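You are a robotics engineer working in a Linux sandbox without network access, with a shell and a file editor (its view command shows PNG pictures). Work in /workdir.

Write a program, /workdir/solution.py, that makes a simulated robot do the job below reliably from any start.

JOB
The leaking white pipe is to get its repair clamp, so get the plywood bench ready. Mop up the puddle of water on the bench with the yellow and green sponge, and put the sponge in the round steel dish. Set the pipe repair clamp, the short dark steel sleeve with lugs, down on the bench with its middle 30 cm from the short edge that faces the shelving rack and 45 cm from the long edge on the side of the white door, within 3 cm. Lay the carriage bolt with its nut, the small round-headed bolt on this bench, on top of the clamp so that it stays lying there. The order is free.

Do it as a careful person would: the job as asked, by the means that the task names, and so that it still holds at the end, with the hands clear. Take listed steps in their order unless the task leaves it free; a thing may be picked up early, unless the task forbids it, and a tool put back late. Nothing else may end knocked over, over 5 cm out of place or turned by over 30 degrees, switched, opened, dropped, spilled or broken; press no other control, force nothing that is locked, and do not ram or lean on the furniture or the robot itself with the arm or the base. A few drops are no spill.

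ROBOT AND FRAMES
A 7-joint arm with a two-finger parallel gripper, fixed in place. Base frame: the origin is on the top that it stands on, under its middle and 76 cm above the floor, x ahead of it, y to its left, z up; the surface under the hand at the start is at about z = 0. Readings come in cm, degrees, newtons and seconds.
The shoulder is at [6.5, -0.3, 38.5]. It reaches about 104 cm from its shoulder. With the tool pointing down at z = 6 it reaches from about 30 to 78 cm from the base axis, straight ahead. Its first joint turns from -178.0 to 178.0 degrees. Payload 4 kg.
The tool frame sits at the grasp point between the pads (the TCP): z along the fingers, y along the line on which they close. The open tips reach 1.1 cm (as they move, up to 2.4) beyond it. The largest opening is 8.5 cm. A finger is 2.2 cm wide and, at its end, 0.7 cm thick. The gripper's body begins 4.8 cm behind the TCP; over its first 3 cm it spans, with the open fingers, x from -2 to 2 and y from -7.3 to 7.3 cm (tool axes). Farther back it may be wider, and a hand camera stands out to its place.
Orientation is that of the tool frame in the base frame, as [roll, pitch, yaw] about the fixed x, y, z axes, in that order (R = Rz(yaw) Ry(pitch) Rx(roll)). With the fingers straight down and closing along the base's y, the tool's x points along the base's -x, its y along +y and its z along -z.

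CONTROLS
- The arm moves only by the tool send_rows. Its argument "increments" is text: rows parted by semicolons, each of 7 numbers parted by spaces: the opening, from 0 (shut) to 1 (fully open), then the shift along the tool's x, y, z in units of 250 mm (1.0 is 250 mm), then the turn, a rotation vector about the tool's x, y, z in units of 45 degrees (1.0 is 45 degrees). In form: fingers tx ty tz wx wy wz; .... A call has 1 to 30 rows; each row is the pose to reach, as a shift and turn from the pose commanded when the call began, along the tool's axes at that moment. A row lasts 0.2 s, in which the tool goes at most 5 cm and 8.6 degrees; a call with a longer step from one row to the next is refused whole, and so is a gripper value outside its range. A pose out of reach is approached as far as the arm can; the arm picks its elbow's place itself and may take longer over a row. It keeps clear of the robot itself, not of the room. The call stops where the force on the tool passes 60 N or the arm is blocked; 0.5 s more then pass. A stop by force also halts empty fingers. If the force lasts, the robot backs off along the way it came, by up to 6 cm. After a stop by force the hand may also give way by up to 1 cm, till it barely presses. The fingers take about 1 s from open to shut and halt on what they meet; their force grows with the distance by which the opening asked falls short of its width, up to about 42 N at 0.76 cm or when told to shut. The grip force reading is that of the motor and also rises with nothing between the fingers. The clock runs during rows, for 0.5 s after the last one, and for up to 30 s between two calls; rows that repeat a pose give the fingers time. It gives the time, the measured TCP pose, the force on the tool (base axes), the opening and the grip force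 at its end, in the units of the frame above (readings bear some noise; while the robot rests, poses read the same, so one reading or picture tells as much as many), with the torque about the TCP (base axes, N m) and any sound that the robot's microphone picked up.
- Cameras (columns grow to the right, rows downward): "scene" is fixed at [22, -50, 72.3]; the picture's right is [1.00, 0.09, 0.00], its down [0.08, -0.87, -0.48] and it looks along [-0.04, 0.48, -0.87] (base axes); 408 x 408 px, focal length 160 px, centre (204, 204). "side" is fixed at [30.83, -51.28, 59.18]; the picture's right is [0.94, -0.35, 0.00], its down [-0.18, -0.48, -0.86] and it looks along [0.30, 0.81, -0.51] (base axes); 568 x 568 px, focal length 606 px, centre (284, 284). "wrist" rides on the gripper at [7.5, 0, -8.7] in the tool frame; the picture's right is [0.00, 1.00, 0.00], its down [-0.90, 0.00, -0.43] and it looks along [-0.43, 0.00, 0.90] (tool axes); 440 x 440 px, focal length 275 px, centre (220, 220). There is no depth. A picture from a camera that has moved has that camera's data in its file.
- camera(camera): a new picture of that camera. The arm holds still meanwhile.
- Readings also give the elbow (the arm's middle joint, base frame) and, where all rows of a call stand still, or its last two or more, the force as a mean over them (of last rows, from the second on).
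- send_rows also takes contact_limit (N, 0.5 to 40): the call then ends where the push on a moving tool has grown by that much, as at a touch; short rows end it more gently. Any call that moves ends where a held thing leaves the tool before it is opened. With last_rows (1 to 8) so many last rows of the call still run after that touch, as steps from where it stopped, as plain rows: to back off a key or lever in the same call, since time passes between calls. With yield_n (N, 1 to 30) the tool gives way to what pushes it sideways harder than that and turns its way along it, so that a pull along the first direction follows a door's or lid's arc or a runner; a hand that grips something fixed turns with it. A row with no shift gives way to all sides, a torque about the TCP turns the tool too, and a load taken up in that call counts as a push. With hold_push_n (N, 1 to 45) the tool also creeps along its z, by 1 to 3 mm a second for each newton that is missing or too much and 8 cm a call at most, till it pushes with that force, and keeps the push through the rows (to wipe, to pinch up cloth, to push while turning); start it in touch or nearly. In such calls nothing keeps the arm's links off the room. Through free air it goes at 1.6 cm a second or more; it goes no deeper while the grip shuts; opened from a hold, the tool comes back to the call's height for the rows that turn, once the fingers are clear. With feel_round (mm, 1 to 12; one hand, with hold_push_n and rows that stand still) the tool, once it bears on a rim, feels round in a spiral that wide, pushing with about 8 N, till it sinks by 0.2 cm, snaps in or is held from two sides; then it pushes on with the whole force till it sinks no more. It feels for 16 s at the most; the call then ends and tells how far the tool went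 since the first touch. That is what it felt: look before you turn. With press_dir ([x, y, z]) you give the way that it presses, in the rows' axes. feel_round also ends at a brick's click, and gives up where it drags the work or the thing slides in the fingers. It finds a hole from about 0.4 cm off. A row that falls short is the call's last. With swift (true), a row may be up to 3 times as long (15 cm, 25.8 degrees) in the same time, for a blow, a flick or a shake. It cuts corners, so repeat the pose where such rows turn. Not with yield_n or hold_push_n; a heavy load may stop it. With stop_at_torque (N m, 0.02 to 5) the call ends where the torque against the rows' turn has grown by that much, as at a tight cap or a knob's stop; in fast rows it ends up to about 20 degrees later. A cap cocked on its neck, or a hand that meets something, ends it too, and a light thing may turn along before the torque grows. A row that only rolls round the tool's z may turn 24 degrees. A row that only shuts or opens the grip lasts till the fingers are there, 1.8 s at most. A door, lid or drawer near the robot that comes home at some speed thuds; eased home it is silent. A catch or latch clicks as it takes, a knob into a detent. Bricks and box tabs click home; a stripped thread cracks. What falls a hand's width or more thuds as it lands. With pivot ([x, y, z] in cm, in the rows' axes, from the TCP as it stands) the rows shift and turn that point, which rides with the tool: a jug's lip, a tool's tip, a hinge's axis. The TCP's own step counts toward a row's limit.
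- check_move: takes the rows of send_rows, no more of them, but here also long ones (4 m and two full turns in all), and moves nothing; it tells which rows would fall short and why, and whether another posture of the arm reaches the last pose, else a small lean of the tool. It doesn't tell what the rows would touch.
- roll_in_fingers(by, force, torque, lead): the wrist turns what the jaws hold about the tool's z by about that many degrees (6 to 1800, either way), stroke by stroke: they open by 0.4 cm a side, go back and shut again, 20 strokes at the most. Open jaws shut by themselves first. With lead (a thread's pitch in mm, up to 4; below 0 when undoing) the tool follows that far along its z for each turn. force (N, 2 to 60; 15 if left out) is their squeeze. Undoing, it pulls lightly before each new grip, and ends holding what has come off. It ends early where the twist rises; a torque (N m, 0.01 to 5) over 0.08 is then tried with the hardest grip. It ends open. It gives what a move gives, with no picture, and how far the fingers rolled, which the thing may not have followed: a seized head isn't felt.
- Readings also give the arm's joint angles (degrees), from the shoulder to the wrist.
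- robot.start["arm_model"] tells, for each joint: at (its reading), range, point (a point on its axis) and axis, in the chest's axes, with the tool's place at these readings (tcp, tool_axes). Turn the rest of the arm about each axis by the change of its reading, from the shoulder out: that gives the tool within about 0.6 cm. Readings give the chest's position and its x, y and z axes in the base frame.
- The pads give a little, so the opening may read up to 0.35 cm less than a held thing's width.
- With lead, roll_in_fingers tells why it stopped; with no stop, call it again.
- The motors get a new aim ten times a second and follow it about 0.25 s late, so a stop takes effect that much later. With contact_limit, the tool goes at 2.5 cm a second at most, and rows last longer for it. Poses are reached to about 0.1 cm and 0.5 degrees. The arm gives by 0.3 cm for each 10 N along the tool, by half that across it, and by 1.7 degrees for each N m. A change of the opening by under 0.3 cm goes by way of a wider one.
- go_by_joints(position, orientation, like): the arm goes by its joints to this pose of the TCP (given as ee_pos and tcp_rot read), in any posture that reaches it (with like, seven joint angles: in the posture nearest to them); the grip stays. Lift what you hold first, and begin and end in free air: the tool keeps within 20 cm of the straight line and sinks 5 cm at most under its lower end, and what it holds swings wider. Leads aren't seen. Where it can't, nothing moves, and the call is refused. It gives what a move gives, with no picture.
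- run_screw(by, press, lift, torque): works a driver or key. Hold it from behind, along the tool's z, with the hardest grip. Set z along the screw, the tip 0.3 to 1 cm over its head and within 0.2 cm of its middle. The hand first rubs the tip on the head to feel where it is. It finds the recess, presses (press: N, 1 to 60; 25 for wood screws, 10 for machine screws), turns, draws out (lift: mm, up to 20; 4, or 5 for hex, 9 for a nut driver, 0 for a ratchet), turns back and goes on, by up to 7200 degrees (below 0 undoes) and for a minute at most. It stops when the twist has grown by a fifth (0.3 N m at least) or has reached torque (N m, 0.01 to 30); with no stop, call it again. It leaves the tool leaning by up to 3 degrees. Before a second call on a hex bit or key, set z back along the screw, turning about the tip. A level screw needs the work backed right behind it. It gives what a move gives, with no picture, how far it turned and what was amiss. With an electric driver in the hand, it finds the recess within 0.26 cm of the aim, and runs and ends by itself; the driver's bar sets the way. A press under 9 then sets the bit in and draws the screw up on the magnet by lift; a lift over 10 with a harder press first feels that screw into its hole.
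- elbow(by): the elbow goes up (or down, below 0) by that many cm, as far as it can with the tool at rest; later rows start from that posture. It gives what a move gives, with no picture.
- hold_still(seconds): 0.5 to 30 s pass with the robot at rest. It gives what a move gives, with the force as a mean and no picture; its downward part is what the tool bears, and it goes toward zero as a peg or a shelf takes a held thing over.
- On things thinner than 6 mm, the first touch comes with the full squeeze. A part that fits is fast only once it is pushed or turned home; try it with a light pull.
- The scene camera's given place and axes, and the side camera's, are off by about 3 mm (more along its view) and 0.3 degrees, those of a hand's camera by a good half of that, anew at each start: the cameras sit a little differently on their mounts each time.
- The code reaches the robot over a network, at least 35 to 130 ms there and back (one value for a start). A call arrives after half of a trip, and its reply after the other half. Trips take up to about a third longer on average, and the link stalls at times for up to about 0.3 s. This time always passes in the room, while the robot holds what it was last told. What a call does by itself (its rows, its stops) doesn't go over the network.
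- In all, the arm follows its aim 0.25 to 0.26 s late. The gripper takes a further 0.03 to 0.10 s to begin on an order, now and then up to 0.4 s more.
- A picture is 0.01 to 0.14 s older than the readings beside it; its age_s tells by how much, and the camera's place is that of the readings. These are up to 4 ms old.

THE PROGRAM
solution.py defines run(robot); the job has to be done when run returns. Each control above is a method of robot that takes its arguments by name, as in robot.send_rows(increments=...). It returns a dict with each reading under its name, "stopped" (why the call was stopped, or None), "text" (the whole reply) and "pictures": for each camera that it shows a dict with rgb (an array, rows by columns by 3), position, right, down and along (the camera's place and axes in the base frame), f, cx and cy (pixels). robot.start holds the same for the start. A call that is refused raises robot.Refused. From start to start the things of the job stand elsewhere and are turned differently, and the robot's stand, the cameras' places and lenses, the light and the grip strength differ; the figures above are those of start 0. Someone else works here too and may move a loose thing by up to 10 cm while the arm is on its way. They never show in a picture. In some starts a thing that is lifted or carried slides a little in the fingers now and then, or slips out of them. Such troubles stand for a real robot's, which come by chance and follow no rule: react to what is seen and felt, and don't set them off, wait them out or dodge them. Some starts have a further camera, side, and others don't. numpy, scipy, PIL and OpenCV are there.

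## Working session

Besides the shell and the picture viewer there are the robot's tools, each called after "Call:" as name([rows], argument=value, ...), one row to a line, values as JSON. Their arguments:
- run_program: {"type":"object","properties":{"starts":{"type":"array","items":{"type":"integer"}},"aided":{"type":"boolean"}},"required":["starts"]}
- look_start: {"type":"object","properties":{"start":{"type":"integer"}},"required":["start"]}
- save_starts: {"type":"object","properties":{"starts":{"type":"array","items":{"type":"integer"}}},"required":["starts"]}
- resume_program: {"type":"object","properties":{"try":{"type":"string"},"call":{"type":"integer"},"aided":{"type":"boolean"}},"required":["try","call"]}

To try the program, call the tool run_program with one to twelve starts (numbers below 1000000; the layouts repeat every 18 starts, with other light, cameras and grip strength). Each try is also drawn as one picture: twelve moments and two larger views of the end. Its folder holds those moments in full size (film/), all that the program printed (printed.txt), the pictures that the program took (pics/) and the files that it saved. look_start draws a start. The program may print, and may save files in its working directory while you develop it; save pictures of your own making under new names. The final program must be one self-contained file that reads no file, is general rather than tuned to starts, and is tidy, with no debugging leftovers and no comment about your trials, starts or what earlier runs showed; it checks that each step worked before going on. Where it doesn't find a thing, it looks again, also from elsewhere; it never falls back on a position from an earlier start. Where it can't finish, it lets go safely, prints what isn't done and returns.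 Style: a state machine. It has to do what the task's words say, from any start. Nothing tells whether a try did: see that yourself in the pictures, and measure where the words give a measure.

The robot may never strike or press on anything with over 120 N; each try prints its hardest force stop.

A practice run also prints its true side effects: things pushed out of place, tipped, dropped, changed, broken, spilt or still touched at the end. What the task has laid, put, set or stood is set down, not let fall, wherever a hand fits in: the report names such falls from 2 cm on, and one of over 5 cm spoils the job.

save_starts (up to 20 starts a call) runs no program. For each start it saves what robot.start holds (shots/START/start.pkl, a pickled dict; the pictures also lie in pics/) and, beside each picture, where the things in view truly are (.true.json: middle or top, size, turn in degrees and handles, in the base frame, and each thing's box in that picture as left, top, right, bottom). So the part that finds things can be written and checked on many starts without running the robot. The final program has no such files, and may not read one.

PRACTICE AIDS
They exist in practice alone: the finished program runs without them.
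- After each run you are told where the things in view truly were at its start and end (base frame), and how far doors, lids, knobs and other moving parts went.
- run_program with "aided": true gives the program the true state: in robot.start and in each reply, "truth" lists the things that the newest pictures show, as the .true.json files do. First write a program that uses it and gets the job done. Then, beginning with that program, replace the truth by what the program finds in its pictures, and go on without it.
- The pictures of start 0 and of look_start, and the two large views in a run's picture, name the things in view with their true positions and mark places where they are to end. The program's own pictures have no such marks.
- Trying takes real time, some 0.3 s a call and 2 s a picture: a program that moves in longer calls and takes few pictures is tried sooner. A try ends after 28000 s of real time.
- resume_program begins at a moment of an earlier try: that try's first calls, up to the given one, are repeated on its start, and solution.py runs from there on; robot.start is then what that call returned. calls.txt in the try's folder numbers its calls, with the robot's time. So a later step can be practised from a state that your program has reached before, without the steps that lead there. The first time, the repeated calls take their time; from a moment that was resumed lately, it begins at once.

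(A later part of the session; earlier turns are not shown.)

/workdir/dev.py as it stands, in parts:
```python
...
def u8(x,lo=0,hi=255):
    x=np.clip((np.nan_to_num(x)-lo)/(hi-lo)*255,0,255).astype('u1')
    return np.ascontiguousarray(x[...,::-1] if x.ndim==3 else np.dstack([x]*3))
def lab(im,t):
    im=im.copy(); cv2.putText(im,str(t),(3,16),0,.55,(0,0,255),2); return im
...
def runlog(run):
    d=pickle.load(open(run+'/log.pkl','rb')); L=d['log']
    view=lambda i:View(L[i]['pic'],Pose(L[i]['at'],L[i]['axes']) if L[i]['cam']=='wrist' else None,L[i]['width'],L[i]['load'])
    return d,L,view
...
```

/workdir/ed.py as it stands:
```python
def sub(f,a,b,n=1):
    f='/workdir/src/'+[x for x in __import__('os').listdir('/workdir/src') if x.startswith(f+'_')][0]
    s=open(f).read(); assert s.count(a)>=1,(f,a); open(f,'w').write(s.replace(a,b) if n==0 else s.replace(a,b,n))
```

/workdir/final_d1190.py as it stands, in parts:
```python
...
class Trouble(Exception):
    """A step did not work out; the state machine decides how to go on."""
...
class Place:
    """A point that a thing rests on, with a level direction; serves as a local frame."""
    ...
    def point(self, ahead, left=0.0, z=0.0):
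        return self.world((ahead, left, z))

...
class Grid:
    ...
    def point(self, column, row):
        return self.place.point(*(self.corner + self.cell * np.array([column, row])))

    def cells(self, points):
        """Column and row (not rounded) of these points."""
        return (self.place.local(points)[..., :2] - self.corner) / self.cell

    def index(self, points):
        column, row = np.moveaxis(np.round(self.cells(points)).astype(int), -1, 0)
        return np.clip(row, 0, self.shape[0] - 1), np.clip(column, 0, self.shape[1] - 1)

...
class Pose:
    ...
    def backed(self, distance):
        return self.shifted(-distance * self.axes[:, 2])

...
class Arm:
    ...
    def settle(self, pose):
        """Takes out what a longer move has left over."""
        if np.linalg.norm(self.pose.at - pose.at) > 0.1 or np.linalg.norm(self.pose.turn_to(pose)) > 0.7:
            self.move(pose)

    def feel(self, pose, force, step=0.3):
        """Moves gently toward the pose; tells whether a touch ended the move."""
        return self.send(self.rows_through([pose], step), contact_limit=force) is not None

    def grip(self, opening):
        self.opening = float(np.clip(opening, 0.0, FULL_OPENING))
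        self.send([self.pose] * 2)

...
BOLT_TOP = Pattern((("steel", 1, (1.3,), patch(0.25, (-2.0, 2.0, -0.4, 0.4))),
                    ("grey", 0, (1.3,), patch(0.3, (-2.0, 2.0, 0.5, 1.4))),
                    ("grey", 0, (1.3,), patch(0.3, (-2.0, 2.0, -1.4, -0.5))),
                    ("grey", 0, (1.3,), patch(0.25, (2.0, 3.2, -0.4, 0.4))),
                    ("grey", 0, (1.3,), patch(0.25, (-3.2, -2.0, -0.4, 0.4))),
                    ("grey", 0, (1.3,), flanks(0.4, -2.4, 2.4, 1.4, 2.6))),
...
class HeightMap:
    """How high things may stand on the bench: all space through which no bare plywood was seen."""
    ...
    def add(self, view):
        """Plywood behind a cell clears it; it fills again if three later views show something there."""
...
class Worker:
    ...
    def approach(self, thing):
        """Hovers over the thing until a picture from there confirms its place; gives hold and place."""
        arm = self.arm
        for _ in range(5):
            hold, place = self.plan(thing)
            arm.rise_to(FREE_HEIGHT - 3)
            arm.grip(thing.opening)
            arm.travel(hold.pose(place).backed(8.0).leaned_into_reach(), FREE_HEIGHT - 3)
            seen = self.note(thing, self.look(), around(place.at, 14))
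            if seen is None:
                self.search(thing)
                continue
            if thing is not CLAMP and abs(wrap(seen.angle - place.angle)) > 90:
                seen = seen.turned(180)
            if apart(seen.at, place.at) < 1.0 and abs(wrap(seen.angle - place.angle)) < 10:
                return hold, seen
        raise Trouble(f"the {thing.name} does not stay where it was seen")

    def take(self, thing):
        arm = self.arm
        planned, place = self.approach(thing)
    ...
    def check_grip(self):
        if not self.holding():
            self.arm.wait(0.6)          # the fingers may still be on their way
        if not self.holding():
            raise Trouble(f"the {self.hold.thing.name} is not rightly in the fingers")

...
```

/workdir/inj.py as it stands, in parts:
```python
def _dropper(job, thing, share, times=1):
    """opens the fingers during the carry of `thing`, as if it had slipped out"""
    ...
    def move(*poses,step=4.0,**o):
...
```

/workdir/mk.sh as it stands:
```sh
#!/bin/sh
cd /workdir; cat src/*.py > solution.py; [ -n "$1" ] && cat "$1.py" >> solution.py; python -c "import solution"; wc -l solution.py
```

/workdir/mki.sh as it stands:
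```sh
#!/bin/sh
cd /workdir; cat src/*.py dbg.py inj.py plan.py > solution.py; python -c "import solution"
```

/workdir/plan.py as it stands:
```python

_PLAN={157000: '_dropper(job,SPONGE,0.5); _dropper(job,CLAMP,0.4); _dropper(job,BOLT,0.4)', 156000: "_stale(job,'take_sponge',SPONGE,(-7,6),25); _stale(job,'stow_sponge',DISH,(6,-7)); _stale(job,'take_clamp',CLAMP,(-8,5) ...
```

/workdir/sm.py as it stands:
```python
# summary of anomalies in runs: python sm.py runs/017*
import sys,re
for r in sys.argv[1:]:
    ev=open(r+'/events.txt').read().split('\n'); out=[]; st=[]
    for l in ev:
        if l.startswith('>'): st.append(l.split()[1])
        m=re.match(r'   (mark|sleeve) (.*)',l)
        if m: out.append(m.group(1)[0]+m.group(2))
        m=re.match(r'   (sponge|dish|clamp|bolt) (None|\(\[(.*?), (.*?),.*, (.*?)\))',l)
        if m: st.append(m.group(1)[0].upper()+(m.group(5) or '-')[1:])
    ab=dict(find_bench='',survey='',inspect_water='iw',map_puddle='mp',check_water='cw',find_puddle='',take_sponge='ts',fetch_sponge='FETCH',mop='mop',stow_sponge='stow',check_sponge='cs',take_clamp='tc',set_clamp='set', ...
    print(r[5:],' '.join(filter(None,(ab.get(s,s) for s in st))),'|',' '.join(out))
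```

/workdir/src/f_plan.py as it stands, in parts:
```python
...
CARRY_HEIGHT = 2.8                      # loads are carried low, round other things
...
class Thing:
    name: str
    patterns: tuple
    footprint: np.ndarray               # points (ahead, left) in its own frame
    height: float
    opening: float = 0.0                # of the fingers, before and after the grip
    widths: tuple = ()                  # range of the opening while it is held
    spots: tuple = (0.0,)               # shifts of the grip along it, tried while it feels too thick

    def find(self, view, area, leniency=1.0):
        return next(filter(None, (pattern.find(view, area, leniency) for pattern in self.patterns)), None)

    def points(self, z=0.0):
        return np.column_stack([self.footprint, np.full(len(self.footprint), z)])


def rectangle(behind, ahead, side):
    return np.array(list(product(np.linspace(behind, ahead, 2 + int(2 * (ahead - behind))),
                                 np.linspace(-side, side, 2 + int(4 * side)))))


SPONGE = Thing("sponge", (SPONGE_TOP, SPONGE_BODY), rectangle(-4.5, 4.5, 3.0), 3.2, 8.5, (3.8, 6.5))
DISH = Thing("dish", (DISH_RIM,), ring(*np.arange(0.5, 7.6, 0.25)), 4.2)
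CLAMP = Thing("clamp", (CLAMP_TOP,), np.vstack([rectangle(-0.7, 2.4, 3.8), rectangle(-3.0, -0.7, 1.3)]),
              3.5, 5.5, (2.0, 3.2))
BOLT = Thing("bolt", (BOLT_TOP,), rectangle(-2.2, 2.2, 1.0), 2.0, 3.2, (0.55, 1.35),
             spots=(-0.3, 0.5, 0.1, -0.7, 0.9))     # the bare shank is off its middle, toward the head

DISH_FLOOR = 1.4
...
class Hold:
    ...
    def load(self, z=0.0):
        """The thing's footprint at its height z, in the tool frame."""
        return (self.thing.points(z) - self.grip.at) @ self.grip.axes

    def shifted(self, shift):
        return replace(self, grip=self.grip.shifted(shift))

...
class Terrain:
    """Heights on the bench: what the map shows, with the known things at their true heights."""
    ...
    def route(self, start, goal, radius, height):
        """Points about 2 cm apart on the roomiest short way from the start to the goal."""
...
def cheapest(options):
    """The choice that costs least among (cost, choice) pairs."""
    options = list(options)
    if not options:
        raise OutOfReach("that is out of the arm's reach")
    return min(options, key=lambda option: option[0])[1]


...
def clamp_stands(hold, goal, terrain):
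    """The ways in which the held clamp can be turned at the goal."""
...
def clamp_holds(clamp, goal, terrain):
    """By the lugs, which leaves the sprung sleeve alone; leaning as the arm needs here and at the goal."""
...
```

View /workdir/v/t.png

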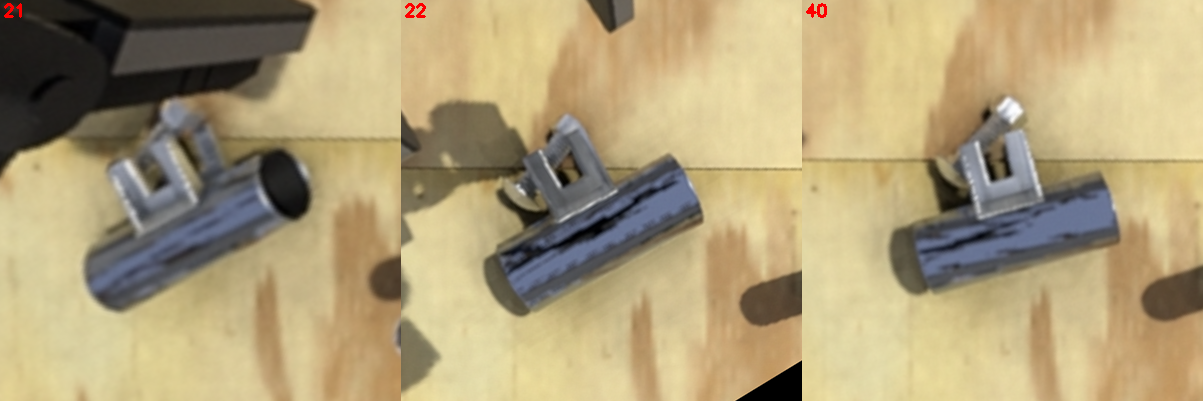

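```bash
cd /workdir && cp -r src src_v4 && python - <<'E'
from ed import sub
sub('f','''    spots: tuple = (0.0,)               # shifts of the grip along it, tried while it feels too thick
''','''    spots: tuple = ((0, 0),)            # shifts (ahead, up) of the grip, tried until one feels right
''')
sub('f','''              3.5, 5.5, (2.0, 3.2))
''','''              3.5, 5.5, (2.0, 3.2), ((0, 0), (0, 1.7)))     # the higher grip clears what lies by the lugs
''')
sub('f','''BOLT = Thing("bolt", (BOLT_TOP,), rectangle(-2.2, 2.2, 1.0), 2.0, 3.2, (0.55, 1.35),
             spots=(-0.3, 0.5, 0.1, -0.7, 0.9))     # the bare shank is off its middle, toward the head
''','''BOLT = Thing("bolt", (BOLT_TOP,), rectangle(-2.2, 2.2, 1.0), 2.0, 3.2, (0.55, 1.35),
             ((-0.3, 0), (0.5, 0), (0.1, 0), (-0.7, 0), (0.9, 0)))  # the bare shank is off its middle
''')
sub('g','''        arm = self.arm
        planned, place = self.approach(thing)
        for count, spot in enumerate(thing.spots):
            hold = planned.shifted([spot, 0, 0])
            pose = hold.pose(place)
            if count:
                arm.grip(thing.opening)
            else:
                arm.move(pose.backed(5.0))
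                arm.settle(pose.backed(5.0))
            if arm.feel(pose, 6.0, 0.5) and np.linalg.norm(arm.pose.at - pose.at) > 0.5:
                raise Trouble(f"the fingers met something on their way to the {thing.name}")
            arm.grip(hold.squeeze)
            if arm.width <= thing.widths[1]:
                break
        self.hold = hold
        self.check_grip()
''','''        """Grips the thing; tries its next spot if the fingers meet something or close on too much."""
        arm = self.arm
        planned, place = self.approach(thing)
        holds = [planned.shifted([ahead, 0, up]) for ahead, up in thing.spots]
        above = holds[0].pose(place).backed(5.0)
        arm.move(above)
        arm.settle(above)
        for hold in holds:
            pose = hold.pose(place)
            if arm.feel(pose, 6.0, 0.5) and np.linalg.norm(arm.pose.at - pose.at) > 0.5:
                arm.move(above)
                continue
            arm.grip(hold.squeeze)
            if arm.width <= thing.widths[1]:
                self.hold = hold
                self.check_grip()
                return
            arm.grip(thing.opening)
        raise Trouble(f"the fingers find no hold on the {thing.name}")
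''')
E
cat > d31.py <<'E'
from dev import *
import inspect
src=open('src/f_plan.py').read()
ims=[]
for r in sys.argv[2:]:
    d,L,view=runlog(r); B=Place(*d['bench']); S=HeightMap(B); i0=[i for i,e in enumerate(L) if e['state']=='take_clamp'][1]
    for i in range(1,i0+1): S.add(view(i))
    TH={t.name:t for t in (SPONGE,DISH,CLAMP,BOLT)}; places={TH[k]:Place(*v) for k,v in L[i0]['places'].items()}
    T=Terrain(S,places,Place(*d['pipe']),CLAMP); goal=B.point(46,-7)
    hold,pl=cheapest(clamp_holds(places[CLAMP],goal,T)); st=cheapest(clamp_stands(hold,goal,T)); rad=np.linalg.norm(hold.load()[:,:2],axis=1).max()+1.5
    im=cv2.resize(u8(T.heights,0,6),None,fx=3,fy=3,interpolation=0)
    W=T.route(hold.pose(pl).at,hold.pose(st).at,rad,CARRY_HEIGHT)
    for p in W: cv2.circle(im,tuple(map(int,T.grid.cells(p)*3)),2,(0,0,255),-1)
    print(r,len(W),'least room',T.room(0)[T.grid.index(np.array(W))].round(1).tolist())
    ims.append(lab(im[::-1,440:][120:],r[-3:]))
cv2.imwrite(sys.argv[1],np.hstack(ims))
E
python d31.py v/a.png runs/027_start148 runs/027_start151 runs/024_start195 runs/027_start161
python - <<'E'
from ed import sub
sub('f','''        """Points about 2 cm apart on the roomiest short way from the start to the goal."""
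        grid, room = self.grid, self.room(height)
        cost = (1 + 0.15 * np.clip(radius + 3 - room, 0, None) ** 2 + 10 * (room < radius)
''','''        """Points about 2 cm apart on a short, roomy way, over bare bench in case the load slips."""
        grid, room = self.grid, self.room(height)
        cost = (1 + 0.15 * np.clip(radius + 3 - room, 0, None) ** 2 + 10 * (room < radius)
                + np.clip(radius - self.room(0), 0, None)
''')
E
python d31.py v/b.png runs/027_start148 runs/027_start151 runs/024_start195 runs/027_start161; python -c "
import cv2,numpy as np; cv2.imwrite('v/t.png',np.vstack([cv2.imread('v/a.png'),cv2.imread('v/b.png')]))"
```

```text
runs/027_start148 18 least room [7.0, 6.0, 4.5, 3.0, 1.5, 0.0, 0.0, 1.0, 2.5, 4.0, 5.9, 7.8, 9.9, 11.5, 12.5, 12.4, 12.1, 12.0]
runs/027_start151 13 least room [0.0, 1.0, 2.5, 4.0, 5.7, 7.6, 9.6, 11.2, 12.3, 11.7, 11.3, 11.0, 11.0]
runs/024_start195 18 least room [6.8, 6.0, 4.5, 3.0, 1.5, 0.0, 0.0, 1.0, 2.5, 4.0, 5.9, 7.8, 9.9, 11.5, 12.3, 11.7, 11.3, 11.0]
runs/027_start161 19 least room [7.1, 6.0, 4.5, 3.0, 1.5, 0.0, 0.0, 1.0, 2.5, 4.0, 5.9, 7.4, 9.0, 10.3, 11.2, 11.1, 11.7, 12.0, 13.0]
runs/027_start148 29 least room [7.0, 7.0, 6.5, 6.2, 6.7, 6.7, 7.2, 7.4, 7.6, 7.5, 7.5, 7.2, 7.2, 6.4, 5.7, 4.9, 5.0, 6.0, 6.5, 7.0, 7.1, 7.4, 8.9, 10.5, 11.9, 12.6, 12.3, 12.0, 12.0]
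runs/027_start151 17 least room [1.0, 1.4, 2.7, 4.1, 5.5, 7.0, 8.5, 9.5, 10.0, 10.2, 10.6, 11.2, 11.9, 12.1, 11.5, 11.2, 11.0]
runs/024_start195 29 least room [6.8, 6.5, 6.0, 6.3, 6.5, 6.7, 7.4, 7.3, 7.5, 7.5, 7.5, 7.8, 7.4, 7.4, 7.6, 8.4, 9.1, 10.0, 10.0, 10.0, 10.0, 10.2, 10.6, 11.2, 11.9, 12.3, 11.7, 11.3, 11.0]
runs/027_start161 30 least room [7.0, 7.0, 6.5, 6.2, 6.7, 6.7, 7.2, 7.4, 7.6, 7.5, 7.5, 7.6, 7.6, 7.5, 7.5, 7.6, 7.6, 7.5, 7.5, 7.5, 7.5, 7.6, 8.1, 8.7, 10.0, 11.3, 11.2, 11.3, 12.0, 13.0]
```

View /workdir/v/t.png

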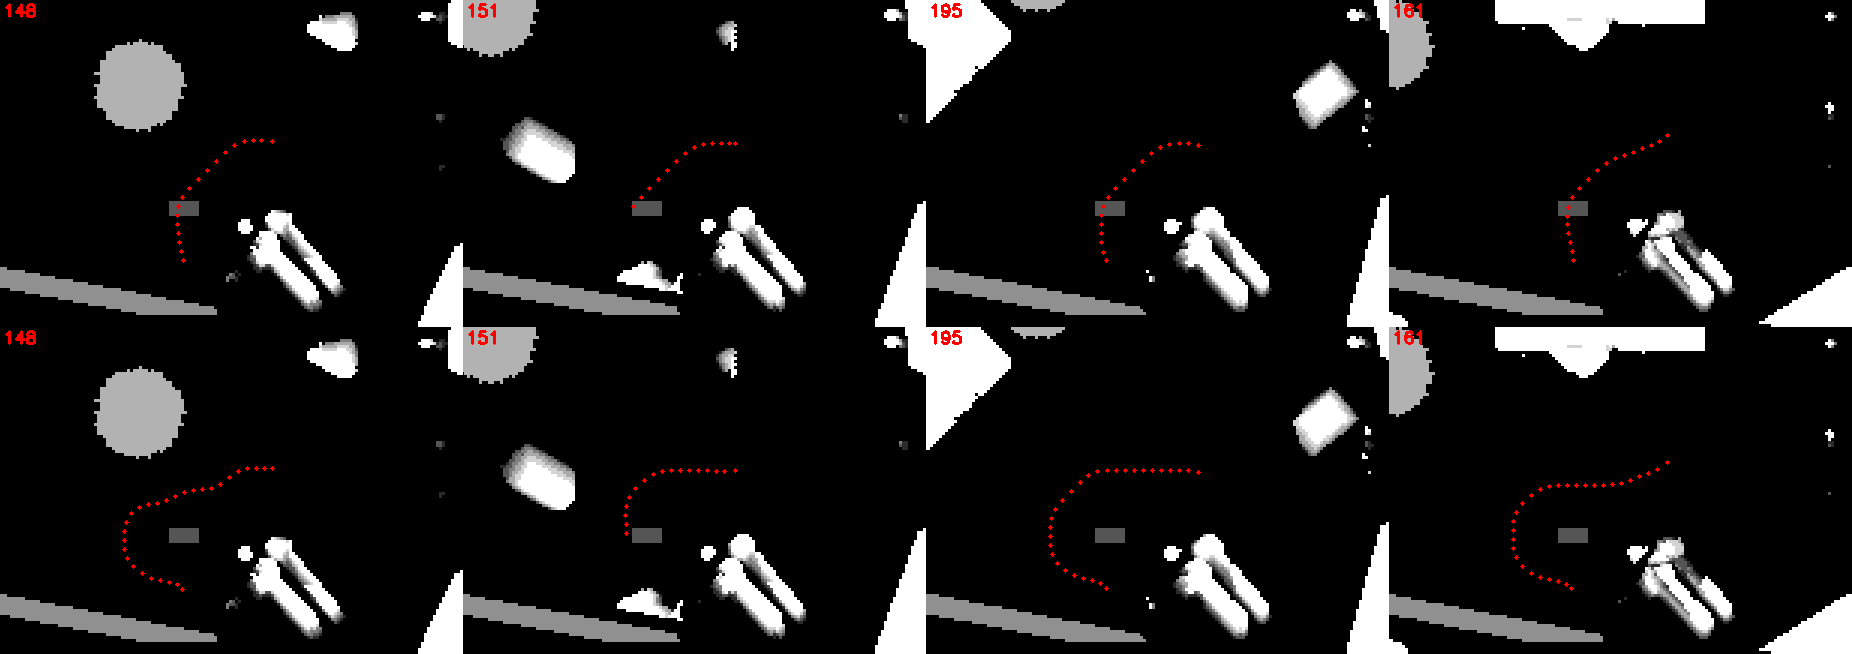

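```bash
cd /workdir && cat >> inj.py <<'E'
def _oldroute():
    r0,room0=Terrain.route,Terrain.room
    def route(self,*a):
        self.room=lambda h: room0(self,h) if h else np.full(self.grid.shape,99.)
        try: return r0(self,*a)
        finally: del self.room
    Terrain.route=route
def _high(): object.__setattr__(CLAMP,'spots',((0,1.7),))
E
python - <<'E'
import pickle
plans={
148:"_oldroute(); _dropper(job,CLAMP,0.4)",
151:"_high()",
154:"_dropper(job,CLAMP,0.4); _dropper(job,BOLT,0.5)",
146:"_dropper(job,CLAMP,1); _dropper(job,BOLT,1)",
157:"_oldroute(); _dropper(job,CLAMP,0.34)",
}
P={int(round(pickle.load(open(f'shots/{n}/start.pkl','rb'))['pictures']['scene']['f']*1000)):v for n,v in plans.items()}
P[None]='pass'
open('plan.py','w').write('\n_PLAN='+repr(P)+'\n')
E
./mki.sh
```

```text
(no output)
```

Call:
run_program(starts=[148,151,154,146,157], aided=true)

```text
start 148: the program ran to its end; ended at 260 s after 133 calls; force stops 0; side effects: none; picture: runs/028_start148/film.png
truly, at the start (base frame, cm): sponge middle [68.8, 49.6, 1.6]; steel parts dish middle [52.2, 21.8, 2.1], turned 12.0 degrees; pipe repair clamp middle [80.5, 3.9, 0.5], turned -141.0 degrees; plywood bench top top [29.0, 14.9, 0.0], turned -135.0 degrees; carriage bolt middle [71.9, 12.5, 0.9], turned -135.0 degrees
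truly, at the end (base frame, cm): sponge middle [52.2, 22.0, 3.0]; steel parts dish middle [52.2, 21.8, 2.1], turned 12.0 degrees; pipe repair clamp middle [75.9, 31.9, 0.5], turned -65.0 degrees; plywood bench top top [29.0, 14.9, 0.0], turned -135.0 degrees; carriage bolt middle [75.4, 31.6, 4.1], turned 24.0 degrees; 3/8 inch hex nut middle [76.9, 32.2, 4.3], turned 24.0 degrees; pipe repair clamp sprung half middle [76.4, 32.1, 3.0], turned to 16.1 degrees (shut 0.0, open 60.0); short 5/8 inch socket middle [84.8, 22.3, 4.2], turned -135.0 degrees; ratchet square drive middle [84.8, 22.3, 2.8], turned to -0.0 degrees (shut 0.0, open 360.0); deep 9/16 inch socket middle [81.5, 17.7, 3.2], turned -123.0 degrees; ratchet reversing lever middle [87.1, 21.9, 0.4], turned to -25.0 degrees (shut -25.0, open 25.0); ratchet wrench middle [91.7, 21.7, 1.1], turned -5.0 degrees; wrench sliding jaw middle [86.6, 15.0, 0.6], slid to 2.05 (shut 0.0, open 2.2); wrench thumb screw middle [88.3, 16.4, 0.5], turned to 2170.6 degrees (shut 0.0, open 2276.0); adjustable wrench middle [92.2, 16.3, 0.5], turned 177.0 degrees
truly, parts that move: ratchet square drive turns from 0 (shut) to 360 (open) degrees: -0 at the start, -0 to -0 on the way, -0 at the end; ratchet reversing lever turns from -25 (shut) to 25 (open) degrees: -25 at the start, -25 to -25 on the way, -25 at the end; wrench sliding jaw slides from 0 (shut) to 22 (open) mm: 20.5 at the start, 20.5 to 20.5 on the way, 20.5 at the end; wrench thumb screw turns from 0 (shut) to 2276 (open) degrees: 2170.6 at the start, 2170.6 to 2170.6 on the way, 2170.6 at the end; pipe repair clamp sprung half turns from 0 (shut) to 60 (open) degrees: 16.4 at the start, 16.1 to 16.8 on the way, 16.1 at the end; hose connector release collar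 slides from 0 (shut) to 4 (open) mm: -0 at the start, -0 to -0 on the way, -0 at the end
key 157000
set_clamp: the clamp is not rightly in the fingers
The bench is ready.

start 151: the program ran to its end; ended at 193 s after 83 calls; force stops 0; side effects: none; picture: runs/028_start151/film.png
truly, at the start (base frame, cm): sponge middle [54.4, 47.4, 1.6]; steel parts dish middle [19.7, 20.9, 2.1], turned 4.0 degrees; pipe repair clamp middle [69.9, 7.4, 0.5], turned -141.0 degrees; plywood bench top top [18.4, 18.4, 0.0], turned -135.0 degrees; carriage bolt middle [61.3, 16.0, 0.9], turned -135.0 degrees; capped plastic pipe middle [55.8, -8.2, 1.7], turned -55.0 degrees; pipe repair clamp sprung half middle [70.3, 7.0, 3.0], turned to 16.4 degrees (shut 0.0, open 60.0); 3/8 inch hex nut middle [62.4, 17.2, 0.7], turned -135.0 degrees; deep 9/16 inch socket middle [70.9, 21.3, 3.2], turned -123.0 degrees; wrench sliding jaw middle [76.0, 18.5, 0.6], slid to 2.05 (shut 0.0, open 2.2); wrench thumb screw middle [77.7, 19.9, 0.5], turned to 2170.6 degrees (shut 0.0, open 2276.0); short 5/8 inch socket middle [74.2, 25.8, 4.2], turned -135.0 degrees; ratchet square drive middle [74.2, 25.8, 2.8], turned to -0.0 degrees (shut 0.0, open 360.0); adjustable wrench middle [81.6, 19.8, 0.5], turned 177.0 degrees; hose connector release collar middle [35.0, -22.5, 1.7], slid to -0.0 (shut 0.0, open 0.4); orange bucket middle [54.0, -6.4, -20.7], turned -173.0 degrees
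truly, at the end (base frame, cm): sponge middle [20.0, 21.2, 3.0]; steel parts dish middle [19.7, 20.9, 2.1], turned 4.0 degrees; pipe repair clamp middle [66.3, 35.6, 0.5], turned -60.0 degrees; plywood bench top top [18.4, 18.4, 0.0], turned -135.0 degrees; carriage bolt middle [65.9, 35.4, 4.1], turned 29.0 degrees; 3/8 inch hex nut middle [67.3, 36.2, 4.3], turned 29.0 degrees; pipe repair clamp sprung half middle [66.7, 35.9, 3.0], turned to 16.0 degrees (shut 0.0, open 60.0); short 5/8 inch socket middle [74.2, 25.8, 4.2], turned -135.0 degrees; ratchet square drive middle [74.2, 25.8, 2.8], turned to -0.0 degrees (shut 0.0, open 360.0); deep 9/16 inch socket middle [70.9, 21.3, 3.2], turned -123.0 degrees; ratchet wrench middle [81.1, 25.3, 1.1], turned -5.0 degrees; wrench sliding jaw middle [76.0, 18.5, 0.6], slid to 2.05 (shut 0.0, open 2.2); wrench thumb screw middle [77.7, 19.9, 0.5], turned to 2170.6 degrees (shut 0.0, open 2276.0); adjustable wrench middle [81.6, 19.8, 0.5], turned 177.0 degrees
truly, parts that move: pipe repair clamp sprung half turns from 0 (shut) to 60 (open) degrees: 16.4 at the start, 15.6 to 17.4 on the way, 16 at the end; wrench sliding jaw slides from 0 (shut) to 22 (open) mm: 20.5 at the start, 20.5 to 20.5 on the way, 20.5 at the end; wrench thumb screw turns from 0 (shut) to 2276 (open) degrees: 2170.6 at the start, 2170.6 to 2170.6 on the way, 2170.6 at the end; ratchet square drive turns from 0 (shut) to 360 (open) degrees: -0 at the start, -0 to -0 on the way, -0 at the end; hose connector release collar slides from 0 (shut) to 4 (open) mm: -0 at the start, -0 to -0 on the way, -0 at the end; ratchet reversing lever turns from -25 (shut) to 25 (open) degrees: -25 at the start, -25 to -25 on the way, -25 at the end
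key 156000
The bench is ready.

start 154: the program ran to its end; ended at 290 s after 154 calls; force stops 0; side effects: none; picture: runs/028_start154/film.png
truly, at the start (base frame, cm): sponge middle [72.2, 43.6, 1.6]; steel parts dish middle [38.4, 15.4, 2.1], turned -130.0 degrees; pipe repair clamp middle [77.0, 7.4, 0.5], turned -141.0 degrees; plywood bench top top [25.5, 18.4, 0.0], turned -135.0 degrees; carriage bolt middle [68.3, 16.0, 0.9], turned -135.0 degrees; capped plastic pipe middle [62.9, -8.2, 1.7], turned -55.0 degrees; hose connector release collar middle [42.1, -22.5, 1.7], slid to -0.0 (shut 0.0, open 0.4); hose quick connector middle [41.0, -23.3, 1.7], turned -56.0 degrees; pipe repair clamp sprung half middle [77.3, 7.0, 3.0], turned to 16.4 degrees (shut 0.0, open 60.0); 3/8 inch hex nut middle [69.5, 17.2, 0.7], turned -135.0 degrees; orange bucket middle [61.0, -6.4, -20.7], turned -173.0 degrees
truly, at the end (base frame, cm): sponge middle [38.6, 15.6, 3.0]; steel parts dish middle [38.4, 15.4, 2.1], turned -130.0 degrees; pipe repair clamp middle [73.2, 35.6, 2.9], turned 118.0 degrees; plywood bench top top [25.5, 18.4, 0.0], turned -135.0 degrees; carriage bolt middle [72.9, 35.4, 4.1], turned 28.0 degrees; 3/8 inch hex nut middle [74.4, 36.2, 4.3], turned 28.0 degrees; pipe repair clamp sprung half middle [73.9, 35.9, 0.6], turned to 16.0 degrees (shut 0.0, open 60.0); short 5/8 inch socket middle [81.2, 25.9, 4.2], turned -135.0 degrees; ratchet square drive middle [81.2, 25.9, 2.8], turned to -0.0 degrees (shut 0.0, open 360.0); deep 9/16 inch socket middle [77.9, 21.3, 3.2], turned -123.0 degrees; ratchet wrench middle [88.2, 25.3, 1.1], turned -5.0 degrees; wrench sliding jaw middle [83.1, 18.5, 0.6], slid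 to 2.05 (shut 0.0, open 2.2); wrench thumb screw middle [84.8, 19.9, 0.5], turned to 2170.6 degrees (shut 0.0, open 2276.0); adjustable wrench middle [88.7, 19.8, 0.5], turned 177.0 degrees
truly, parts that move: hose connector release collar slides from 0 (shut) to 4 (open) mm: -0 at the start, -0 to -0 on the way, -0 at the end; pipe repair clamp sprung half turns from 0 (shut) to 60 (open) degrees: 16.4 at the start, 15.9 to 17.4 on the way, 16 at the end; ratchet square drive turns from 0 (shut) to 360 (open) degrees: -0 at the start, -0 to -0 on the way, -0 at the end; wrench sliding jaw slides from 0 (shut) to 22 (open) mm: 20.5 at the start, 20.5 to 20.5 on the way, 20.5 at the end; wrench thumb screw turns from 0 (shut) to 2276 (open) degrees: 2170.6 at the start, 2170.6 to 2170.6 on the way, 2170.6 at the end; ratchet reversing lever turns from -25 (shut) to 25 (open) degrees: -25 at the start, -25 to -25 on the way, -25 at the end
key 158700
set_clamp: the clamp is not rightly in the fingers
lay_bolt: the bolt is not rightly in the fingers
The bench is ready.

start 146: the program ran to its end; ended at 292 s after 148 calls; force stops 0; side effects: none; picture: runs/028_start146/film.png
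truly, at the start (base frame, cm): sponge middle [63.5, 50.2, 1.6]; steel parts dish middle [40.7, 18.1, 2.1], turned 14.0 degrees; pipe repair clamp middle [80.5, 3.8, 0.5], turned -141.0 degrees; plywood bench top top [29.0, 14.8, 0.0], turned -135.0 degrees; carriage bolt middle [71.9, 12.5, 0.9], turned -135.0 degrees; 3/8 inch hex nut middle [73.0, 13.7, 0.7], turned -135.0 degrees; deep 9/16 inch socket middle [81.5, 17.7, 3.2], turned -123.0 degrees; short 5/8 inch socket middle [84.8, 22.3, 4.2], turned -135.0 degrees; ratchet square drive middle [84.8, 22.3, 2.8], turned to -0.0 degrees (shut 0.0, open 360.0); pipe repair clamp sprung half middle [80.9, 3.4, 3.0], turned to 16.4 degrees (shut 0.0, open 60.0); capped plastic pipe middle [66.4, -11.7, 1.7], turned -55.0 degrees; wrench sliding jaw middle [86.6, 15.0, 0.6], slid to 2.05 (shut 0.0, open 2.2); wrench thumb screw middle [88.3, 16.4, 0.5], turned to 2170.6 degrees (shut 0.0, open 2276.0); ratchet wrench middle [91.7, 21.7, 1.1], turned -5.0 degrees
truly, at the end (base frame, cm): sponge middle [40.8, 18.0, 3.0]; steel parts dish middle [40.7, 18.1, 2.1], turned 14.0 degrees; pipe repair clamp middle [76.6, 31.8, 0.5], turned -65.0 degrees; plywood bench top top [29.0, 14.8, 0.0], turned -135.0 degrees; carriage bolt middle [76.2, 31.7, 4.1], turned 25.0 degrees; 3/8 inch hex nut middle [77.7, 32.4, 4.3], turned 25.0 degrees; pipe repair clamp sprung half middle [77.1, 32.1, 3.0], turned to 16.1 degrees (shut 0.0, open 60.0); short 5/8 inch socket middle [84.8, 22.3, 4.2], turned -135.0 degrees; ratchet square drive middle [84.8, 22.3, 2.8], turned to -0.0 degrees (shut 0.0, open 360.0); deep 9/16 inch socket middle [81.5, 17.7, 3.2], turned -123.0 degrees; ratchet wrench middle [91.7, 21.7, 1.1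], turned -5.0 degrees; wrench sliding jaw middle [86.6, 15.0, 0.6], slid to 2.05 (shut 0.0, open 2.2); wrench thumb screw middle [88.3, 16.4, 0.5], turned to 2170.6 degrees (shut 0.0, open 2276.0); adjustable wrench middle [92.2, 16.3, 0.5], turned 177.0 degrees
truly, parts that move: ratchet square drive turns from 0 (shut) to 360 (open) degrees: -0 at the start, -0 to -0 on the way, -0 at the end; pipe repair clamp sprung half turns from 0 (shut) to 60 (open) degrees: 16.4 at the start, 16.1 to 17.4 on the way, 16.1 at the end; wrench sliding jaw slides from 0 (shut) to 22 (open) mm: 20.5 at the start, 20.5 to 20.5 on the way, 20.5 at the end; wrench thumb screw turns from 0 (shut) to 2276 (open) degrees: 2170.6 at the start, 2170.6 to 2170.6 on the way, 2170.6 at the end; hose connector release collar slides from 0 (shut) to 4 (open) mm: -0 at the start, -0 to -0 on the way, -0 at the end; ratchet reversing lever turns from -25 (shut) to 25 (open) degrees: -25 at the start, -25 to -25 on the way, -25 at the end
key 160800
set_clamp: the clamp is not rightly in the fingers
lay_bolt: the bolt is not rightly in the fingers
The bench is ready.

start 157: the program ran to its end; ended at 271 s after 133 calls; force stops 0; side effects: none; picture: runs/028_start157/film.png
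truly, at the start (base frame, cm): sponge middle [61.0, -61.9, 1.6]; steel parts dish middle [4.9, -25.8, 2.1], turned -157.0 degrees; pipe repair clamp middle [7.4, -69.9, 0.5], turned 129.0 degrees; plywood bench top top [18.4, -18.4, 0.0], turned 135.0 degrees; carriage bolt middle [16.0, -61.3, 0.9], turned 135.0 degrees
truly, at the end (base frame, cm): sponge middle [4.6, -26.1, 3.0]; steel parts dish middle [4.9, -25.8, 2.1], turned -157.0 degrees; pipe repair clamp middle [35.8, -66.6, 0.5], turned -156.0 degrees; plywood bench top top [18.4, -18.4, 0.0], turned 135.0 degrees; carriage bolt middle [35.6, -66.3, 4.1], turned -66.0 degrees; 3/8 inch hex nut middle [36.3, -67.8, 4.3], turned -66.0 degrees; pipe repair clamp sprung half middle [36.0, -67.1, 3.0], turned to 16.1 degrees (shut 0.0, open 60.0); short 5/8 inch socket middle [25.8, -74.2, 4.2], turned 135.0 degrees; ratchet square drive middle [25.8, -74.2, 2.8], turned to -0.0 degrees (shut 0.0, open 360.0); deep 9/16 inch socket middle [21.3, -70.9, 3.2], turned 147.0 degrees; ratchet wrench middle [25.3, -81.1, 1.1], turned -95.0 degrees; wrench sliding jaw middle [18.5, -76.0, 0.6], slid to 2.05 (shut 0.0, open 2.2); wrench thumb screw middle [19.9, -77.7, 0.5], turned to 2170.6 degrees (shut 0.0, open 2276.0); adjustable wrench middle [19.8, -81.6, 0.5], turned 87.0 degrees
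truly, parts that move: ratchet square drive turns from 0 (shut) to 360 (open) degrees: -0 at the start, -0 to -0 on the way, -0 at the end; wrench sliding jaw slides from 0 (shut) to 22 (open) mm: 20.5 at the start, 20.5 to 20.5 on the way, 20.5 at the end; wrench thumb screw turns from 0 (shut) to 2276 (open) degrees: 2170.6 at the start, 2170.6 to 2170.6 on the way, 2170.6 at the end; pipe repair clamp sprung half turns from 0 (shut) to 60 (open) degrees: 16.4 at the start, 15.7 to 17.4 on the way, 16.1 at the end; hose connector release collar slides from 0 (shut) to 4 (open) mm: -0 at the start, -0 to -0 on the way, -0 at the end; red supply valve lever turns from 0 (shut) to 90 (open) degrees: 0 at the start, 0 to 0 on the way, 0 at the end; ratchet reversing lever turns from -25 (shut) to 25 (open) degrees: -25 at the start, -25 to -25 on the way, -25 at the end
key 168600
set_clamp: the clamp is not rightly in the fingers
The bench is ready.
```

```bash
cd /workdir && ./mk.sh; python sm.py runs/028* | sed 's/.*cw look_at_puddle//' | cut -c1-320
```

```text
1310 solution.py
 tc C.95 set RECOVER LETGO C C.51 tc C.92 set cc C.85 tb B.98 lay RECOVER LETGO B B B B.84 tb B.93 lay cc C.85 B rev cs D.85 S.97 cc C.85 B | sTrue m0.360 m0.309
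 tc C.91 set RECOVER LETGO C C C C C C.6 tc C.7 set cc C.83 tb B.67 B.79 lay cc C.87 B rev cs D.84 S.97 cc C.85 B | sTrue m0.290 m0.314
 tc C.84 set cc C.85 tb B.86 lay cc C.82 B rev cs D.79 S.96 cc C.82 B | sTrue m0.360 m0.405
 tc C.87 set RECOVER LETGO C C C C C C C.69 tc C.81 set cc C.84 tb B.82 lay RECOVER LETGO B B.87 tb B.81 lay cc C.83 B rev cs D.8 S.97 cc C.83 B | sTrue m0.319 m0.385
 tc C.83 set RECOVER LETGO C C C C C C C.47 tc C.7 set cc C.77 tb B.8 lay cc C.78 B rev cs D.76 S.97 cc C.77 B | sTrue m0.322 m0.311
```

```bash
cd /workdir && ./mk.sh && cp solution.py final2.py && md5sum solution.py && tail -3 solution.py && awk '{ if (length($0)>110) print FNR": "length($0) }' solution.py; python -c "print([(n,n%18) for n in (400,401,403,404,406,407,408,409,410,412,413,414)])"
```

```text
1310 solution.py
4ff14972c0593f9157d0c9467a93cf67  solution.py

def run(robot):
    Job(robot).run()
[(400, 4), (401, 5), (403, 7), (404, 8), (406, 10), (407, 11), (408, 12), (409, 13), (410, 14), (412, 16), (413, 17), (414, 0)]
```

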